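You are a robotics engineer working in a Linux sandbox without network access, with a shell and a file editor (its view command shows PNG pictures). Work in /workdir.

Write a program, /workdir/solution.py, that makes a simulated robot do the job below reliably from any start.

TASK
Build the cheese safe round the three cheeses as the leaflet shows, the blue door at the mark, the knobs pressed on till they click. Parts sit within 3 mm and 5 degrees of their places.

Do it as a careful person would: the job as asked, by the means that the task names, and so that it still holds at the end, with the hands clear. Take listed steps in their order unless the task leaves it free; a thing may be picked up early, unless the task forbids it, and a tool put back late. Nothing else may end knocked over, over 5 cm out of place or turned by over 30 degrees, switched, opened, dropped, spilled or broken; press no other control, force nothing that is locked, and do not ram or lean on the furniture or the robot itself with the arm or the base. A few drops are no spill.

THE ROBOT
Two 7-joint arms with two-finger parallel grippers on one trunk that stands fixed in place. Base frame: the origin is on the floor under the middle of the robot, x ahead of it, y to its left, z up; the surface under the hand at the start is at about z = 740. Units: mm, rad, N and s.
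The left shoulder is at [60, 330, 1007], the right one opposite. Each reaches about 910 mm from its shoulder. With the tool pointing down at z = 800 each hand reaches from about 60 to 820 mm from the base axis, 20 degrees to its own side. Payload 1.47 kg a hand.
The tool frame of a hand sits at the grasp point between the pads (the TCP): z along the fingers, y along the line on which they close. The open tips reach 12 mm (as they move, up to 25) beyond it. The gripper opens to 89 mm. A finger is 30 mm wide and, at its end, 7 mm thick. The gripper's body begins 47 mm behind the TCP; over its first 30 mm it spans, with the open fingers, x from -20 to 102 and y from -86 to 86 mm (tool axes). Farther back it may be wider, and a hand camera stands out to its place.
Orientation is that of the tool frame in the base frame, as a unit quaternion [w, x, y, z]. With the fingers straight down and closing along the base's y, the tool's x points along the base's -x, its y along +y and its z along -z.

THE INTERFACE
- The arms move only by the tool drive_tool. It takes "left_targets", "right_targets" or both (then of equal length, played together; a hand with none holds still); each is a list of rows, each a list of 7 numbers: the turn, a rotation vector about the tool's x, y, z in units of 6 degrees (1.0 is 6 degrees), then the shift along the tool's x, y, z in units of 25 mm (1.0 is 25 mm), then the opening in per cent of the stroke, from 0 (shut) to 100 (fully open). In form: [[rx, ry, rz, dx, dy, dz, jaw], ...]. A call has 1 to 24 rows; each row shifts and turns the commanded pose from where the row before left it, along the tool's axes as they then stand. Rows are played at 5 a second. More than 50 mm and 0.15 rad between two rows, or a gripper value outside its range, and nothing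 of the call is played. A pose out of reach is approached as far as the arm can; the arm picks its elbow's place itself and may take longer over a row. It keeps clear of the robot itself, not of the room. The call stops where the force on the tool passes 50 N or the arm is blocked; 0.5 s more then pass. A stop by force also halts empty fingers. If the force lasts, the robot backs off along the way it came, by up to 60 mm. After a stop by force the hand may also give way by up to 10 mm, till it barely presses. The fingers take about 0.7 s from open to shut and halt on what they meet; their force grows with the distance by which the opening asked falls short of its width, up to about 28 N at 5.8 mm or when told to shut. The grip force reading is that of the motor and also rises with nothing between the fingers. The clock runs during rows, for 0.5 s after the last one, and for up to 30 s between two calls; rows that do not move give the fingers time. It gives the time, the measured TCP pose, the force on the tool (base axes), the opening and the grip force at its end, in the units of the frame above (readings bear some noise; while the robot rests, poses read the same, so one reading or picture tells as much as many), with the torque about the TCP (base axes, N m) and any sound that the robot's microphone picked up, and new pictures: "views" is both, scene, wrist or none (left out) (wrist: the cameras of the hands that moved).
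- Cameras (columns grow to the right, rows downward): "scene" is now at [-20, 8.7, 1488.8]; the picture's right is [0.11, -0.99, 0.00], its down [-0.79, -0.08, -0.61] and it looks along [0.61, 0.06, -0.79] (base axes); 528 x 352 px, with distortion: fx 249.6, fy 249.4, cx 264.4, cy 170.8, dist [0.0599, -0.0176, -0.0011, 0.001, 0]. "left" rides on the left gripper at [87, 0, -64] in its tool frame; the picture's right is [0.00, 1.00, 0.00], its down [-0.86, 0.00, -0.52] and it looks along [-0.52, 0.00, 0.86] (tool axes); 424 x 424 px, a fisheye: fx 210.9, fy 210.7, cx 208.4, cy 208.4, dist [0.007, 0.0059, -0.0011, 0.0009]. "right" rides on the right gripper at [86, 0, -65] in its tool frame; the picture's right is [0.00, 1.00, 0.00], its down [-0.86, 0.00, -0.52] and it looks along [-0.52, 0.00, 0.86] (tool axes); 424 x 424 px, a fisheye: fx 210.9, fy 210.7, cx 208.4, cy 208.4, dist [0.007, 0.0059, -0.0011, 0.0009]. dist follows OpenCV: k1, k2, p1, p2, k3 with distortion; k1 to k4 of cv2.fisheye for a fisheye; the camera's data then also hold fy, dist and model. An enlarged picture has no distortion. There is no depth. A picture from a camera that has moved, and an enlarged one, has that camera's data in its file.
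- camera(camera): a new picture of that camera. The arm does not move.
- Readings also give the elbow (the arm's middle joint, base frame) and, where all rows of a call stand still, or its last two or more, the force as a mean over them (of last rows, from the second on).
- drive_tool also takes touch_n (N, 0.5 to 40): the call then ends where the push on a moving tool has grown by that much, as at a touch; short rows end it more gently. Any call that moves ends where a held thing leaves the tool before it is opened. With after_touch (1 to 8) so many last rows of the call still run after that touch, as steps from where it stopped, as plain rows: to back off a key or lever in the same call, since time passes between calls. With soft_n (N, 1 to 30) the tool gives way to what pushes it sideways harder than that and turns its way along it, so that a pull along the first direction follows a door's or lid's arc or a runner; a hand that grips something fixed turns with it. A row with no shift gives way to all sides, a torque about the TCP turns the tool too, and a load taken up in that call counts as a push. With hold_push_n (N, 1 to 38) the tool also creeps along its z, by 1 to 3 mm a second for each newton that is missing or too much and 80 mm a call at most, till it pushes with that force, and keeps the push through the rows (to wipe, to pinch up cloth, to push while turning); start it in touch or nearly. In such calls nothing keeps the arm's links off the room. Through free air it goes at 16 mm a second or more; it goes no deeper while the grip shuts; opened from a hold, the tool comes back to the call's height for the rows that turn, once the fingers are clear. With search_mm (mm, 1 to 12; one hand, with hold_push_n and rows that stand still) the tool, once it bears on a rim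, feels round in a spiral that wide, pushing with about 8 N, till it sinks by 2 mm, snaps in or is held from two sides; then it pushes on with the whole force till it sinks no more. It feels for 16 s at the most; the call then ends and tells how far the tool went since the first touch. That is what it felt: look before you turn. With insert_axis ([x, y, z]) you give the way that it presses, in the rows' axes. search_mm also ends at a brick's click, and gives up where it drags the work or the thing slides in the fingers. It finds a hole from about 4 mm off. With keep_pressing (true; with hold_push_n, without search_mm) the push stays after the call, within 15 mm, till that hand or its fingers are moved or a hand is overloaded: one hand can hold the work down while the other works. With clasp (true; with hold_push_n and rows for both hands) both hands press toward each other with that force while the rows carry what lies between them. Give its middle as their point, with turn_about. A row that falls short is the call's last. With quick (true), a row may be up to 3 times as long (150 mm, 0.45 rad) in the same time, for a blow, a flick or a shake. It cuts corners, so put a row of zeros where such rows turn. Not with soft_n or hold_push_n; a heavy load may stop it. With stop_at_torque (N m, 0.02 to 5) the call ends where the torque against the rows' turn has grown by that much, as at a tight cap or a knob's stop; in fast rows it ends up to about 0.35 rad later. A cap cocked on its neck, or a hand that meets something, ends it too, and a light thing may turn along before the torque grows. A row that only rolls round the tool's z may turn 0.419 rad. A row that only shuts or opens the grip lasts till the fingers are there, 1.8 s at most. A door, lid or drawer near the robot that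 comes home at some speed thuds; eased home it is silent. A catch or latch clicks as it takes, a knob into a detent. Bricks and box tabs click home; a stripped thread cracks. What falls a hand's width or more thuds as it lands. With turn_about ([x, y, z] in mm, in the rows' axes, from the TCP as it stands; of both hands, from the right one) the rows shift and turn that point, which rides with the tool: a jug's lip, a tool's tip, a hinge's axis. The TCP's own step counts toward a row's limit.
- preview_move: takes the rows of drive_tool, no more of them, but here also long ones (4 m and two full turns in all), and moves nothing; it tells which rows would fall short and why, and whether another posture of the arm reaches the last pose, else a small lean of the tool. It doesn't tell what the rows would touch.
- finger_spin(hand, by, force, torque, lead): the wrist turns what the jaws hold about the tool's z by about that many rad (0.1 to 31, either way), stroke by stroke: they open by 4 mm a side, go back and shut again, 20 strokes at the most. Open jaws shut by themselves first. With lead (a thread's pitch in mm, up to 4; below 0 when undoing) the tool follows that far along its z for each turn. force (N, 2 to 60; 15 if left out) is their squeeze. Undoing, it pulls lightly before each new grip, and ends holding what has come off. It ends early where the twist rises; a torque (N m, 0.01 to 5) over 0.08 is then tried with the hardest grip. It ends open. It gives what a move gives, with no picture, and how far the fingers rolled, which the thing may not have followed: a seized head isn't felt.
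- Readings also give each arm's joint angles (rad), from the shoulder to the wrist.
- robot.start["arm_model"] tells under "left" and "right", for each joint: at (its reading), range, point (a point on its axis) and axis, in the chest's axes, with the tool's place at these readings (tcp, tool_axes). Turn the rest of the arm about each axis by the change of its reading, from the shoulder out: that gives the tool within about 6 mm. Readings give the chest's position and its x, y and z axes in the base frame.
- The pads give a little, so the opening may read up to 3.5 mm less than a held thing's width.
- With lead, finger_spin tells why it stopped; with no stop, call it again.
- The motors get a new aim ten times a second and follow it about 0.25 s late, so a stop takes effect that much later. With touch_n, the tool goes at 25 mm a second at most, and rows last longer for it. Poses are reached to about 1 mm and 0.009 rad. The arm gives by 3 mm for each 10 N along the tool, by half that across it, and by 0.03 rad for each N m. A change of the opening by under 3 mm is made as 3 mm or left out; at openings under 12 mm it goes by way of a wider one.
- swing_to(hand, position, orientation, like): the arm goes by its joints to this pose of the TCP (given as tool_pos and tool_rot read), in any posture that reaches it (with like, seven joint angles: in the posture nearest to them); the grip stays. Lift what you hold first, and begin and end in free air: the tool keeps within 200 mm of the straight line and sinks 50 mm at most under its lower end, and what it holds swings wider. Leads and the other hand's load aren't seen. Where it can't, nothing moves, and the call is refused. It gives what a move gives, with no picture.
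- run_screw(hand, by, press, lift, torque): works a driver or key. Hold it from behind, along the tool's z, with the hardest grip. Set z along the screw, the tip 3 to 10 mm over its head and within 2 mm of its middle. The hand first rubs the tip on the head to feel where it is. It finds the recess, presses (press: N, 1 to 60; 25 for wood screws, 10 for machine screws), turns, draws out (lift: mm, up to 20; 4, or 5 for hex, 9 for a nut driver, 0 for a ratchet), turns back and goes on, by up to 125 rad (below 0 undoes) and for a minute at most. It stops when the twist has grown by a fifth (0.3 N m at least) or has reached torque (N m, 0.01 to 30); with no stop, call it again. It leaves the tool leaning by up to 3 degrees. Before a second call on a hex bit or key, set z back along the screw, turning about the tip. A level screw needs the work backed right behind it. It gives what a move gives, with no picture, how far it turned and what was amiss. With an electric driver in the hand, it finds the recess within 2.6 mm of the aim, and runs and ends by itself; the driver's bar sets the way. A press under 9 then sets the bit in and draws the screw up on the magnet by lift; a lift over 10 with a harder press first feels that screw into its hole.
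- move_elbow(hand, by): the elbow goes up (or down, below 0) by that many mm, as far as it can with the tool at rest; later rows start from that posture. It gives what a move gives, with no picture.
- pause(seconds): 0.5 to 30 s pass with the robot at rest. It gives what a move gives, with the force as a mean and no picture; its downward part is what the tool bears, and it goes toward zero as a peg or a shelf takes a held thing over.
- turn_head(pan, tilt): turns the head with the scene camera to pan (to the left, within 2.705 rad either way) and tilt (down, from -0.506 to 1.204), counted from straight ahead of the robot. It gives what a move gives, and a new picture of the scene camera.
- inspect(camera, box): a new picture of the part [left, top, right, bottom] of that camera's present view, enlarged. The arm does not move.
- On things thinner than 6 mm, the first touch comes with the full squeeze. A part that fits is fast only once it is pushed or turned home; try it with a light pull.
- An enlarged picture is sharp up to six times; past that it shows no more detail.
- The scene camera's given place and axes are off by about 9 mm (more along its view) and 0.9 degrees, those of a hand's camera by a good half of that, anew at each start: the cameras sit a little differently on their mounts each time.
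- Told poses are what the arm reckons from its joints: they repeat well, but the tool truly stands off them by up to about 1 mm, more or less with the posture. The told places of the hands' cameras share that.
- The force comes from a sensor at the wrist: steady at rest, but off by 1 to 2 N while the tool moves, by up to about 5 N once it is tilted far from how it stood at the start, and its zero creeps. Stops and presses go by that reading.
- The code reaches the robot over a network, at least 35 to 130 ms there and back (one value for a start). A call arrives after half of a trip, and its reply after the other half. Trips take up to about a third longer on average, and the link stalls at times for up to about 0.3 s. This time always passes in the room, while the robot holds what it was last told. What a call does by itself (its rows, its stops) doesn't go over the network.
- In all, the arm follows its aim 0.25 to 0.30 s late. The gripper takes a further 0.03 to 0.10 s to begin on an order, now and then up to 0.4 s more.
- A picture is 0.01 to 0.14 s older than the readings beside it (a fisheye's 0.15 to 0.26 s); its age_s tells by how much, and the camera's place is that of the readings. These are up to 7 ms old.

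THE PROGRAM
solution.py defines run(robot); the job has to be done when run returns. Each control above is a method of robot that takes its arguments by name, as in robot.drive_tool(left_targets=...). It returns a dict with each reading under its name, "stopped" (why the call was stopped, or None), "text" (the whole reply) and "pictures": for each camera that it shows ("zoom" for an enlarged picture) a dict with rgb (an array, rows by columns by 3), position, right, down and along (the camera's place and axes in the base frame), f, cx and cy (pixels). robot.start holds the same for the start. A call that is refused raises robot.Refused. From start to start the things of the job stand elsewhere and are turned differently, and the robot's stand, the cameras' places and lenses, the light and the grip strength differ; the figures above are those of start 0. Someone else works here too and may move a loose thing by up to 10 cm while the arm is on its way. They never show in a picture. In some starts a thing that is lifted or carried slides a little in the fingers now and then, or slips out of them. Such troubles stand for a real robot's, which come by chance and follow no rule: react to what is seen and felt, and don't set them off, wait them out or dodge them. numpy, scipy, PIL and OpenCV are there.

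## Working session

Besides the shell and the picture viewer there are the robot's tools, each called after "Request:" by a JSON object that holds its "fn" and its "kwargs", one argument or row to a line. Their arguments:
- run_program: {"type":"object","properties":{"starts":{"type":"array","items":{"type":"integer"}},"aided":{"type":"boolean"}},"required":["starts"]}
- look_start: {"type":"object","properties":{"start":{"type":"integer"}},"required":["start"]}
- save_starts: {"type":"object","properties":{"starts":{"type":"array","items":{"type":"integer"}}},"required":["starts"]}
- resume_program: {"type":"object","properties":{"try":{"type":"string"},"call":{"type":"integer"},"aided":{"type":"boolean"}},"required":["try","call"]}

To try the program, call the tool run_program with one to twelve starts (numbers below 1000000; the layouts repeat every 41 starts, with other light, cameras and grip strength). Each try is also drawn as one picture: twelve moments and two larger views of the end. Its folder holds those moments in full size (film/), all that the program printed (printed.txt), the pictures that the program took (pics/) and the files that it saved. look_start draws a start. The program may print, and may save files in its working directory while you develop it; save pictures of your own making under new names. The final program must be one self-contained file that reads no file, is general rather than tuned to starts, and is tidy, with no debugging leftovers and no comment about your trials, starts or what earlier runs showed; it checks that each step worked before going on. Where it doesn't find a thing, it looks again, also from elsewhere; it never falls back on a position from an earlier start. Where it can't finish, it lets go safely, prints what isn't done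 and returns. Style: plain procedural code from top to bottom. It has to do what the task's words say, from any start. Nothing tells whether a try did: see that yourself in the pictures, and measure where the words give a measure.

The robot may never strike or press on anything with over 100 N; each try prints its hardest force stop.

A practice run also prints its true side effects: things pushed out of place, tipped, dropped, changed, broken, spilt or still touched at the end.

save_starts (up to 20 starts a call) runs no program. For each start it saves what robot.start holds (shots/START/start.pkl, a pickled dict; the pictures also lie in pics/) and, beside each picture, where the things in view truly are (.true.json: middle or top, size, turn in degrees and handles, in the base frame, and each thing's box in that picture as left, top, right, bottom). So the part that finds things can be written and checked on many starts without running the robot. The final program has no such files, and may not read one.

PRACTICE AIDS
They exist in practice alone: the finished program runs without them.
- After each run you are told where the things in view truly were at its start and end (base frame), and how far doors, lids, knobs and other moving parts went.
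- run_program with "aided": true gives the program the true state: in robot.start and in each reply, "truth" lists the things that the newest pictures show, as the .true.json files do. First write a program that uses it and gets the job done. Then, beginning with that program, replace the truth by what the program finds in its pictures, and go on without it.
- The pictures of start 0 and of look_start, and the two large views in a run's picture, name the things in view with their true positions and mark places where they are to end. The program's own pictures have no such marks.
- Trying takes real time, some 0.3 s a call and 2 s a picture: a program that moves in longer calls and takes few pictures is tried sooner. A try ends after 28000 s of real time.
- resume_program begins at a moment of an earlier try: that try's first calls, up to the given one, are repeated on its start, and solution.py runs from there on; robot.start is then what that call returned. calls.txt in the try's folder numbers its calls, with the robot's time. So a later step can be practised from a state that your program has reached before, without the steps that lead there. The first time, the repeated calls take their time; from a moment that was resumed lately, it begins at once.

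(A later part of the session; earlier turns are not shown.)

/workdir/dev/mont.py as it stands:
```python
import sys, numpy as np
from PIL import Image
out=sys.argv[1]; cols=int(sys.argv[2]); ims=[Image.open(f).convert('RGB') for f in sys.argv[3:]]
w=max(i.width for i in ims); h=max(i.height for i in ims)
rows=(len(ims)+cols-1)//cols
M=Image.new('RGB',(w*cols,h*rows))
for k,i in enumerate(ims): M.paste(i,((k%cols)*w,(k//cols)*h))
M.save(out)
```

```bash
cd /workdir && cat src/g_steps.py; cat dev/hooks.py dev/build.sh dev/ed.py dev/fits.sh
```

```text
# ---------------------------------------------------------------- handling

def take_turn(hand):
    """Let one hand work, with the other out of its way and its camera measured."""
    if link.setdefault("at work", hand) != hand:
        travel(link["at work"], park_pose(link["at work"]))
    link["at work"] = hand
    if not mount[hand].any():
        calibrate(hand)


def hover(hand, pose, height):
    travel(hand, within_reach(hand, raised(pose, height), 4.0))


def pick_up(names, goal, hands):
    """Take one of some like things, by a grasp that suits its goal."""
    width, wide, above, free, _ = HANDLING[kind_of(names[0])]
    for _ in range(5):
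        _, hand, name, pose = choose_grasp(names, goal, hands)
        if hand is None:
            raise Trouble("no hand can take a %s to its place" % kind_of(names[0]))
        grasp, jaw[hand] = inv(things[name]) @ pose, wide
        take_turn(hand)
        hover(hand, things[name] @ grasp, max(above, 170) if name == "roof" else above)
        if locate(hand, name):
            break
    else:
        raise Trouble("the %s does not stay in place" % kind_of(name))
    pose = things[name] @ grasp
    travel(hand, raised(pose, above))
    if drive(hand, [pose], 5.0, touch_n=6.0):
        rise(hand, pose[2, 3] + above - tool(hand)[2, 3])
        raise Trouble("the fingers met something on their way to the %s" % kind_of(name))
    set_jaw(hand, 0.0)
    if not -4.5 < opening(hand) - width < 2.5:
        let_go(hand, wide, above)
        raise Trouble("the fingers missed the %s" % kind_of(name))
    held = inv(tool(hand)) @ things.pop(name)
    held[1, 3] = inv(grasp)[1, 3]
    load[hand] = name, held
    seat.pop(name, None)
    if rise(hand, free, 10.0):
        raise Trouble("the %s does not come free" % kind_of(name))
    return hand


def let_go(hand, wide, above):
    set_jaw(hand, wide)
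    load.pop(hand, None)
    hold = within_reach(hand, raised(tool(hand), above), 2.0)
    drive(hand, [hold], 20.0)


def release(hand, pose, holder=None):
    """Leave the held thing standing at a pose."""
    name, _ = load[hand]
    things[name] = pose
    if holder:
        seat[name] = holder
    let_go(hand, *HANDLING[kind_of(name)][1:3])
    return name


def settle(hand, goal, point=(0, 0, 0), within=(0.6, 0.6, 1.0)):
    """Bring the held thing to a pose, so that one point of it is true within some mm along the thing's axes."""
    held = load[hand][1]
    drive(hand, [goal @ inv(held)], 15.0)
    for _ in range(7):
        miss = apply(goal, point) - apply(tool(hand) @ held, point)
        if (np.abs(miss @ goal[:3, :3]) < within).all():
            break
        drive(hand, [frame(*miss) @ tool(hand)])


def lower(hand, goal, touch):
    """Lower the held thing till it bears. Tells how far above its goal it stays."""
    held = load[hand][1]
    rise(hand, goal[2, 3] - 4.0 - (tool(hand) @ held)[2, 3], 4.0, touch_n=touch)
    return (tool(hand) @ held)[2, 3] - goal[2, 3]


def set_in(hand, goal, clear, touch, point=(0, 0, 0)):
    """Lower the held thing into its place from `clear` mm above it. Where it bears too early, try round about."""
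    for x, y in ((0, 0), (2, 0), (-2, 0), (0, 2), (0, -2)):
        settle(hand, raised(goal @ frame(x, y), clear), point)
        height = lower(hand, goal, touch)
        if height < 3.5:
            return release(hand, goal, "base")
        rise(hand, max(clear - height, 3.0))
    raise Trouble("the %s does not go into its place" % kind_of(load[hand][0]))


def bring(hand, place, points, inward=0.0):
    """Carry the held thing over a place on the base, or some mm inward of it, and look at it and at some points
    round the place. Gives the place, turned as the thing will stand in it, and the picture."""
    name, held = load[hand]
    over = HANDLING[kind_of(name)][4]
    cost, pose = best_hold(hand, kind_of(name), things["base"] @ place, inv(held), over, all_but())
    if cost >= BARRED:
        raise Trouble("the %s hand cannot bring the %s to its place" % (hand, kind_of(name)))
    turned = inv(things["base"]) @ pose @ held
    hover(hand, frame(*things["base"][:3, :2] @ place[:2, 3] * -inward / 80) @ pose, over)
    pic = look(hand, None if points is None else np.vstack([apply(things["base"] @ place, points), corners_of(carried(), 5)]))
    measure_load(hand, pic)
    return turned, pic


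def set_aside(name, path):
    goal = free_place(name, path)
    hand = pick_up([name], goal, ("right",))
    held = load[hand][1]
    _, pose = best_hold(hand, kind_of(name), goal, inv(held), 30, all_but())
    travel(hand, raised(pose, 30))
    lower(hand, pose @ held, 4.0)
    release(hand, goal)


def slide_base(path):
    """Pinch the base from above and slide it along a path."""
    _, hand, width, grasp = sliding_grip(path)
    if hand is None:
        raise Trouble("no hand can slide the base")
    take_turn(hand)
    jaw[hand] = width + 22.0
    hover(hand, things["base"] @ grasp, 120)
    if not locate(hand, "base"):
        return
    pose = things["base"] @ grasp
    travel(hand, raised(pose, 16))
    if drive(hand, [raised(pose, 3)], 4.0, touch_n=5.0):
        raise Trouble("the fingers met something on their way to the base")
    set_jaw(hand, width + 7.0)
    rise(hand, -8, 1.0, touch_n=3.0)
    rise(hand, 1.0 + finger_reach(width) - finger_reach(opening(hand)))
    set_jaw(hand, 0.0)
    if abs(opening(hand) - width) < 4:
        grasp = inv(things["base"]) @ tool(hand)
        drive(hand, [pose @ grasp for pose in path[1:]], 12.0)
        relocate("base", upright(tool(hand) @ inv(grasp), TABLE))
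    let_go(hand, width + 12.0, 30)
    hover(hand, grip(*things["base"][:3, 3], yaw_of(tool(hand))), 220)
    locate(hand, "base")


def put_cheese(hand, place):
    place, pic = bring(hand, place, lattice([-110, 110], [-110, 110], [0]))
    if not locate(hand, "base", pic):
        raise Trouble("the base has moved")
    goal = things["base"] @ place
    set_in(hand, goal, 9, 4.0)


def put_post(hand, place):
    place, pic = bring(hand, place, lattice([-35, 45], [-35, 45], [0]))
    if not locate(hand, "base", pic):
        raise Trouble("the base has moved")
    goal = things["base"] @ place
    name = set_in(hand, goal, TENON + 4, 8.0, (0, 0, -TENON))
    if not locate(hand, name) or apart(things[name], goal) > 3:
        raise Trouble("the post does not stand in its socket")




def post_at(pose):
    return min(POSTS, key=lambda name: apart(things[name], pose) if seat.get(name) == "base" else np.inf)


def mouth_of(goal):
    """The pose midway between the tops of the two grooves that take a sheet, and how far they lie from it."""
    ends = []
    for side in (-1, 1):
        grooves = apply(things[post_at(goal @ frame(80 * side))], [(7, 0, POST_TOP), (0, 7, POST_TOP)])
        ends.append(min(grooves, key=lambda groove: np.linalg.norm(groove - goal[:3, 3])))
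    way = ends[1] - ends[0]
    return frame(*(ends[0] + way / 2), np.degrees(np.arctan2(way[1], way[0]))), np.linalg.norm(way) / 2


def dip(hand, depth):
    """Feel whether the held thing goes down freely by some mm. If it bears, it is taken back up."""
    before, start = force(hand)[2], tool(hand)
    stopped = rise(hand, -depth, 2.0, touch_n=4.0)
    if not stopped and force(hand)[2] - before < 1.2:
        return True
    rise(hand, start[2, 3] - tool(hand)[2, 3])
    return False


def thread(hand, mouth, half):
    """Set the lower corners of the held sheet into their grooves, one after the other."""
    held = load[hand][1]
    side = max((-1, 1), key=lambda end: spare_reach(hand, mouth @ pitch(2.5 * end) @ inv(held)))
    first, second = frame(side * HALF_PANEL), frame(-side * HALF_PANEL)
    for across in (0, 0.8, -0.8, 1.6, -1.6, 2.4, -2.4):
        corner = mouth @ frame(side * (half - 1.6), across, 1.5)
        settle(hand, corner @ pitch(2.5 * side) @ inv(first), first[:3, 3], (0.7, 0.35, 0.8))
        if dip(hand, 4.5):
            break
    else:
        raise Trouble("the first corner does not find its groove")
    for swerve in (0, 0.8, -0.8, 1.6, -1.6, 2.4, -2.4):
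        corner = mouth @ frame(side * (half - 2 * HALF_PANEL), across + swerve, 1.5)
        settle(hand, corner @ twist([0, 0, 0, 0, 2.0 * side, -side * swerve * 0.4]) @ inv(second), second[:3, 3], (0.5, 0.35, 0.8))
        if dip(hand, 4.5):
            return
    raise Trouble("the second corner does not find its groove")


def slide_home(hand, mouth, half):
    """Thread the held sheet into its grooves and slide it down to the base."""
    thread(hand, mouth, half)
    goal = mouth @ frame(z=-POST_TOP)
    drive(hand, [raised(mouth, -8) @ inv(load[hand][1])], 4.0)
    if lower(hand, goal, 12.0) > 2.5:
        raise Trouble("the %s does not go down its grooves" % kind_of(load[hand][0]))
    release(hand, goal, "base")


def put_panel(hand, place):
    place, pic = bring(hand, place, lattice([-105, 105], [-25, 25], [0, POST_TOP]), 45.0)
    if not locate(hand, "base", pic):
        raise Trouble("the base has moved")
    for side in (-80, 80):
        locate(hand, post_at(things["base"] @ place @ frame(side)), pic)
    mouth, half = mouth_of(things["base"] @ place)
    drive(hand, [raised(mouth, 12) @ inv(load[hand][1])], 20.0)
    slide_home(hand, mouth, half)


def inspect_safe(hand):
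    """Measure the base and its posts from above with the empty hand."""
    take_turn(hand)
    for _ in range(3):
        middle = things["base"][:3, 3]
        hover(hand, grip(*middle, heading(hand, grip(*middle))) @ frame(-20), 290)
        pic = look(hand, corners_of(solids_of(["base"] + riders("base")), 10))
        if locate(hand, "base", pic):
            break
    for name in POSTS:
        locate(hand, name, pic)


def put_roof(hand, place):
    place, _ = bring(hand, place, None)
    pins = np.array([apply(things[post_at(things["base"] @ corner)], (*PIN, 0)) for corner in PLACES["post"]])
    way = pins[1] + pins[2] - pins[0] - pins[3] + np.cross(pins[2] + pins[3] - pins[0] - pins[1], [0, 0, 1])
    goal = frame(*pins.mean(0), np.degrees(np.arctan2(way[1], way[0]))) @ frame(z=POST_TOP)
    set_in(hand, goal, PIN_TOP - POST_TOP + 4, 10.0)
    hover(hand, tool(hand), 130)
    locate(hand, "roof")


def put_knob(hand, place):
    place, pic = bring(hand, place, lattice([-60, 60], [-60, 60], [0]))
    if not locate(hand, "roof", pic):
        raise Trouble("the safe has moved")
    press(hand, set_in(hand, things["base"] @ place, 14, 4.0))


def press(hand, name):
    """Press a knob with the shut finger tips till it clicks."""
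    top = tool(hand)
    top[:3, 3] = raised(things[name], KNOB_TOP)[:3, 3]
    top = top @ frame(z=-finger_reach(0.0))
    drive(hand, [raised(top, 12)])
    set_jaw(hand, 0.0)
    link["heard"] = ""
    for push in (18.0, 26.0, 34.0):
        rise(hand, -60.0, 3.0, touch_n=push)
        drive(hand, [raised(top, 12)], 10.0)
        if "snap" in link["heard"] or "click" in link["heard"]:
            return
    raise Trouble("the knob does not click")


def put_door(hand, place):
    place, pic = bring(hand, place, lattice([-105, 105], [-30, 30], [POST_TOP]))
    if not locate(hand, "roof", pic):
        raise Trouble("the safe has moved")
    slot = things["base"] @ place @ frame(z=POST_TOP + ROOF_TOP)
    drive(hand, [raised(slot, 12) @ inv(load[hand][1])], 20.0)
    thread(hand, slot, 73.5)
    slide_home(hand, *mouth_of(things["base"] @ place))


# ---- dev hooks
import pickle, time, traceback
from PIL import Image
np.set_printoptions(precision=2,suppress=True,linewidth=200)
DBG={'n':0,'calls':0,'save':True,'t0':time.time(),'verbose':True}
def draw(pic,items,k=1.5):
    im=cv2.resize(np.asarray(pic['rgb']),None,fx=k,fy=k,interpolation=cv2.INTER_CUBIC)
    for (kind,pose,edges,others),col in items:
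        pts,_=outline(pic,kind,pose,EDGES.get(kind) if edges is None else edges,list(others))
        if len(pts):
            for u in project(pic,eye_of(pic),apply(pose,pts)): cv2.circle(im,tuple(np.rint(((u+.5)*k-.5)*16).astype(int).tolist()),12,col,-1,cv2.LINE_AA,4)
    return im
_fit=fit
def fit(pics,kind,pose,span,slack=None,edges=None,others=(),pivot=np.eye(4)):
    Q,sh=_fit(pics,kind,pose,span,slack,edges,others,pivot); DBG['n']+=1
    print(f"  [{DBG['calls']}] fit#{DBG['n']} {kind} d{untwist(inv(pose@pivot)@Q@pivot)} share {sh:.2f} at {Q[:3,3]} {yaw_of(Q):.1f}")
    if DBG['save']:
        Image.fromarray(draw(pics[0],[((kind,Q,edges,others),(255,0,255))])).save(f"fit{DBG['n']:03d}.jpg",quality=88)
        slim=[{k:v for k,v in p.items() if k not in('soft','colours')} for p in pics]
        if len(pics)==1: pickle.dump((slim,kind,pose,span,slack,edges,others,pivot,dict(mount)),open(f"fit{DBG['n']:03d}.pkl",'wb'))
    return Q,sh
_call=call
def call(command,**a):
    DBG['calls']+=1
    r=_call(command,**a)
    snd=[l for l in r.get('text','').split('\n') if any(w in l.lower() for w in('sound','click','thud','heard','slid','slip'))]
    if (r.get('stopped') and 'as much as was asked' not in r['stopped']) or snd: print(f"  [{DBG['calls']}] {command} t={r.get('time_s')} stopped={str(r.get('stopped'))[:150]} {snd}")
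    return r
def keep(label):
    st=dict(link={k:v for k,v in link.items() if k!='robot'},jaw=jaw,mount=mount,things=things,seat=seat,load=load,calls=DBG['calls'])
    pickle.dump(st,open(f'state_{label}.pkl','wb')); print(f"== {label}: call {DBG['calls']} t={link['now']['time_s']} real {time.time()-DBG['t0']:.0f}")
def restore(robot,path):
    st=pickle.load(open(path,'rb'))
    for k in('link','jaw','mount','things','seat','load'): globals()[k].update(st[k])
    link.setdefault('heard',''); link['robot']=robot; DBG['calls']=st['calls']
def show():
    print(' | '.join(f"{n} {p[0,3]:.1f},{p[1,3]:.1f},{yaw_of(p):.1f}" for n,p in things.items()))
def trace(name,extra=lambda *a,**k:''):
    f=globals()[name]
    def g(*a,**k):
        r=f(*a,**k); h=a[0] if a and isinstance(a[0],str) and a[0] in SHOULDER else None
        s=f" pos {tool(h)[:3,3]} F {force(h)} w {opening(h)} g {link['now'][h+'_gripper_force']}" if h else ''
        print(f"  [{DBG['calls']}] {name} t={link['now']['time_s']} {[round(float(x),1) if not isinstance(x,str) else x for x in a if isinstance(x,(str,int,float))]} -> {round(r,2) if isinstance(r,float) else str(r)[:17] if isinstance(r,(str,bool,np.bool_)) else ''}{s} {extra(*a,**k)}")
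        return r
    globals()[name]=g
for n in('set_jaw','lower'): trace(n)
trace('adjust',lambda c,*a:f"{mount[c]} {things['base'][:2,3]} {yaw_of(things['base']):.2f}")
trace('settle',lambda h,goal,point=(0,0,0),*a,**k:f"miss {(apply(goal,point)-apply(tool(h)@load[h][1],point))@goal[:3,:3]} rot {untwist(inv(goal)@tool(h)@load[h][1])[3:]}")
trace('dip'); trace('press')
_mo=mouth_of
def mouth_of(g):
    m,h=_mo(g); print('  mouth',untwist(inv(g)@m),'half',round(h,2)); return m,h
#!/bin/bash
# usage: build.sh [test file]; without one, the final program
cd /workdir
if [ -n "$1" ]; then cat src/[a-y]_*.py dev/hooks.py "$1" > solution.py; else cat src/[a-z]_*.py > solution.py; fi
python -m py_compile solution.py && (python -m pyflakes solution.py 2>/dev/null | grep -v redefinition; wc -l solution.py)
def sub(f,a,b):
    f='/workdir/src/'+f; s=open(f).read(); assert s.count(a)==1,(f,a,s.count(a)); open(f,'w').write(s.replace(a,b))
def func(f,name,new):
    import re
    f='/workdir/src/'+f; s=open(f).read(); m=re.search(r'^def %s\(.*?(?=^\S|\Z)'%name,s,re.S|re.M); assert m,(f,name)
    rest=s[m.end():]
    open(f,'w').write(s[:m.start()]+(new.strip('\n')+'\n\n\n' if new else '')+rest)
#!/bin/bash
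# usage: fits.sh RUN cols n1 n2 ...
r=$(ls -d /workdir/runs/$1*|head -1); c=$2; shift 2; f=""; for n in "$@"; do f="$f $r/fit$(printf %03d $n).jpg"; done
python /workdir/dev/mont.py /workdir/dev/m.png $c $f
```

```bash
cd /workdir && cut -c1-200 runs/023_start1/printed.txt | head -60; ls runs; cat dev/r4.py; cat dev/p.py; nproc
```

```text
  [194] fit#1 panel rack d[-1.5   3.8   0.    0.    0.    3.19] share 0.99 at [541.02 342.67 740.  ] -98.8
  [194] fit#2 panel d[0.01 0.47 0.   0.   0.   0.1 ] share 0.82 at [479.22 352.23 746.  ] -98.7
  [197] set_jaw t=300.4 ['left', 0.0] ->  pos [479.  351.8 878.1] F [-0.1 -0.3  0.5] w 6.0 g 24.1 
  [201] fit#3 panel d[ 0.   -0.08  0.    0.22  0.   -0.26] share 0.76 at [488.46  51.08 931.5 ] -74.1
  [201] fit#4 panel d[-1.04  0.07 -0.12 -0.07  0.4  -0.13] share 0.82 at [488.2   51.14 931.63] -74.0
  [201] fit#5 base d[-0.01 -0.4   0.    0.    0.    0.17] share 1.00 at [520.79  60.82 740.  ] -164.2
  [201] fit#6 post d[-0.51  0.19  0.   -0.    0.   -0.35] share 0.90 at [422.3  116.81 770.  ] -74.7
  [201] fit#7 post d[-0.33 -0.28  0.    0.   -0.    0.31] share 0.97 at [465.87 -37.63 770.  ] 16.2
  mouth [ -0.4    0.36 130.    -0.     0.     0.  ] half 73.23
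  [208] settle t=312.1 ['left'] ->  pos [ 446.7   34.1 1037.1] F [-0.3 -0.6 -0.3] w 6.0 g 24.2 miss [ 0.3 -0.1 -0.8] rot [ 0.25 -0.13 -0.04]
  corner [71.    1.27  0.71] [-0.1  0.   0. ] [0.01, 0.0, -0.01] None
  corner [71.1   1.25 -0.49] [ 0.  -0.5  0. ] [0.08, 0.01, 0.0] None
  corner [71.07  1.15 -0.49] [ 0.  -0.5  0. ] [0.09, 0.01, 0.0] None
  corner [71.22  1.32 -2.09] [-0.2 -0.3 -0.1] [0.04, -0.02, 0.0] None
  corner [71.19  1.22 -3.29] [ 0.1 -0.1  0.2] [0.02, 0.03, -0.01] None
  corner [70.85  1.11 -4.29] [ 0.  -0.3 -0.1] [0.06, 0.0, -0.01] None
  [217] fit#8 panel d[ 0.   -0.21  0.   -0.12 -0.    0.36] share 0.81 at [444.78  41.3  910.82] -74.6
  [217] fit#9 panel d[ 1.29 -0.07  0.59 -0.04 -0.9   0.  ] share 0.81 at [444.55  42.08 910.29] -74.6
  [217] fit#10 post d[ 0.2   0.01  0.    0.    0.   -0.09] share 1.00 at [422.36 116.62 770.  ] -74.8
True
  [217] fit#11 post d[ 0.06 -0.38  0.   -0.    0.    1.27] share 0.68 at [466.03 -37.97 770.  ] 17.4
True
  [224] settle t=324.0 ['left'] ->  pos [ 447.4   33.6 1037. ] F [ 0.  -0.1 -0.2] w 6.0 g 24.3 miss [-0.64 -0.06  0.41] rot [-0.14  0.32  0.01]
  corner [72.08  0.58 -3.94] [ 0.  -0.4  0.1] [0.07, 0.01, 0.0] None
  [228] fit#12 panel d[-0.    0.03  0.   -0.05  0.   -0.02] share 0.83 at [444.77  40.11 911.92] -74.2
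  [228] fit#13 panel d[ 0.01  0.01 -0.36  0.01  0.34  0.  ] share 0.87 at [445.    39.34 912.24] -74.2
  [228] fit#14 post d[ 0.2  0.   0.   0.  -0.   0.4] share 0.92 at [422.35 116.63 770.  ] -74.3
True
  [228] fit#15 post d[ 0.77 -0.38  0.    0.   -0.    2.1 ] share 0.88 at [466.71 -37.78 770.  ] 18.3
True
  [232] settle t=330.2 ['left'] ->  pos [ 443.4   44.3 1037.2] F [-0.4 -0.4  0. ] w 6.0 g 23.9 miss [-0.37  0.23 -0.35] rot [ 0.35 -0.09  0.34]
  corner [-71.09   0.96  -3.52] [-0.1 -0.2  0.3] [0.03, 0.01, 0.0] None
  [236] fit#16 panel d[ 0.    0.02  0.    0.03 -0.   -0.06] share 0.80 at [445.92  39.06 912.24] -73.7
  [236] fit#17 panel d[ 0.29  0.04 -0.11  0.04  0.28 -0.03] share 0.79 at [446.23  38.17 912.39] -73.6
  [236] fit#18 post d[ 0.28  0.14  0.    0.    0.   -0.06] share 0.86 at [422.51 116.58 770.  ] -74.7
True
  [236] fit#19 post d[ 0.01 -0.91  0.    0.   -0.   -0.75] share 0.82 at [466.13 -38.5  770.  ] 15.4
True
  [244] settle t=339.6 ['left'] ->  pos [ 445.5   35.8 1037. ] F [-0.1 -0.3  0. ] w 6.0 g 24.3 miss [ 0.03  0.59 -0.85] rot [-0.04 -0.4  -0.13]
  corner [71.14  0.29 -2.74] [ 0.2 -0.5  0. ] [0.08, 0.04, -0.02] None
  [248] fit#20 panel d[ 0.   -0.43  0.   -0.08 -0.    0.1 ] share 0.57 at [445.12  40.76 911.9 ] -74.5
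  [248] fit#21 panel d[-1.29  0.03 -0.2   0.05  0.15 -0.01] share 0.82 at [444.94  41.68 912.14] -74.5
  [248] fit#22 post d[-0.15 -0.08  0.    0.    0.    0.94] share 0.98 at [422.18 116.94 770.  ] -73.8
True
  [248] fit#23 post d[ 0.35 -0.32  0.   -0.    0.    2.51] share 0.71 at [466.29 -37.84 770.  ] 18.7
True
  [256] settle t=348.9 ['left'] ->  pos [ 445.    32.4 1037.2] F [ 0.  -0.3  0.2] w 6.0 g 24.4 miss [-0.51 -0.43 -0.68] rot [ 0.11  0.16 -0.22]
  corner [71.75 -0.15 -2.94] [-0.2 -0.2  0.2] [0.03, -0.03, -0.01] None
  [260] fit#24 panel d[-0.    0.39  0.    0.08 -0.    0.03] share 0.87 at [443.04  40.46 913.12] -74.5
  [260] fit#25 panel d[ 1.23  0.23  0.35 -0.04 -0.38 -0.29] share 0.93 at [442.81  40.04 912.75] -74.2
  [260] fit#26 post d[ 0.46 -0.27  0.    0.    0.    1.81] share 0.93 at [422.16 116.3  770.  ] -72.9
True
  [260] fit#27 post d[-0.18 -0.53  0.    0.    0.    2.37] share 0.82 at [465.84 -38.19 770.  ] 18.5
True
002_start0
003_start0
004_start0
005_start0
006_start0
007_start0
008_start1
009_start0
009_start1
009_start10
009_start11
009_start2
009_start3
009_start4
009_start5
009_start6
009_start7
009_start8
009_start9
010_start0
011_start0
012_start1
013_start1
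014_start1
015_start1
016_start1
017_start1
018_start1
019_start1
020_start1
021_start1
022_start1
023_start1
def run(robot):
    restore(robot,'/workdir/runs/021_start1/state_knob3.pkl')
    for place in PLACES['knob'][3:]:
        h=pick_up(loose(KNOBS),things['base']@place,HANDS['knob']); put_knob(h,place); keep('knob%d'%sum(seat.get(n)=='base' for n in KNOBS))
    h=pick_up(['door'],things['base']@PLACES['door'][0],HANDS['door']); keep('doorheld'); put_door(h,PLACES['door'][0]); keep('door')
    locate(h,'door')
exec(open('/workdir/dev/off.py').read())
link['now']={}
for h in SHOULDER:
    P=park_pose(h); link['now'][h+'_tool_pos']=P[:3,3]; link['now'][h+'_tool_rot']=np.roll(Rotation.from_matrix(P[:3,:3]).as_quat(),1); link['now'][h+'_gripper_width']=88
ims=[]
def plot(path,extra=()):
    im=np.full((350,560,3),255,np.uint8)
    px=lambda p:np.rint(np.c_[(560-p[:,1])/2,(950-p[:,0])/2]).astype(np.int32)
    def poly(pose,solid,c,t=1): cv2.polylines(im,[px(apply(pose,[[solid[0,0],solid[0,1],0],[solid[1,0],solid[0,1],0],[solid[1,0],solid[1,1],0],[solid[0,0],solid[1,1],0]]))],True,c,t)
    bl=in_the_way(path)
    for n in things: poly(things[n],SOLIDS[kind_of(n)][0],(255,0,0) if n in bl else (0,0,0))
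    for p in path[::3]: poly(p,SOLIDS['base'][0],(200,200,255))
    poly(path[-1],SOLIDS['base'][0],(0,0,255),2)
    for p in (path[0],path[-1]): poly(p,box(-35,35,-100,-92,0,0),(0,0,255),2)
    for p in extra: poly(p,box(-8,8,-8,8,0,0),(0,160,0),2)
    cv2.polylines(im,[px(np.array([[np.polyval(link['edge'],y),y] for y in(-600,600)]))],False,(0,150,0))
    return im
for s in (map(int,sys.argv[1:]) if sys.argv[1:] else range(12)):
    things.clear(); seat.clear(); mount['scene']=np.zeros(6)
    pics=[picture(p,'scene') for p in pickle.load(open(f'runs/009_start{s}/survey.pkl','rb'))]
    b=[frame(*x['centre'][:2],740,x['yaw']) for x in truth(s) if 'base' in x['name']][0]
    things['base']=b; register_head(pics); m=survey(pics,True); t=time.time()
    path=choose_site(); t=time.time()-t; site=path[-1]; bl=in_the_way(path)
    g=sliding_grip(path) if len(path)>1 else (0,None,None)
    print(s,m,'site',site[:2,3],'turn',round(wrap(yaw_of(site)-yaw_of(b))),'dL',round(apart(site,frame(60,330))),'strain',site_strain(site[None]),'grip',round(g[0],1),g[1:3],bl,f'{t:.1f}s')
    ims.append(plot(path,[free_place(n,path) for n in bl]))
    print('    rack err',np.mean([ (things[f'post {i+1}'][:2,3]-x['centre'][:2]) for i,x in enumerate([x for x in truth(s) if 'grooved' in x['name']])],0),np.mean([ (things[f'panel {i+1}'][:2,3]-x['centre'][:2]) for i,x in enumerate([x for x in truth(s) if 'gauze' in x['name']])],0))
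save(ims,3)
2
```

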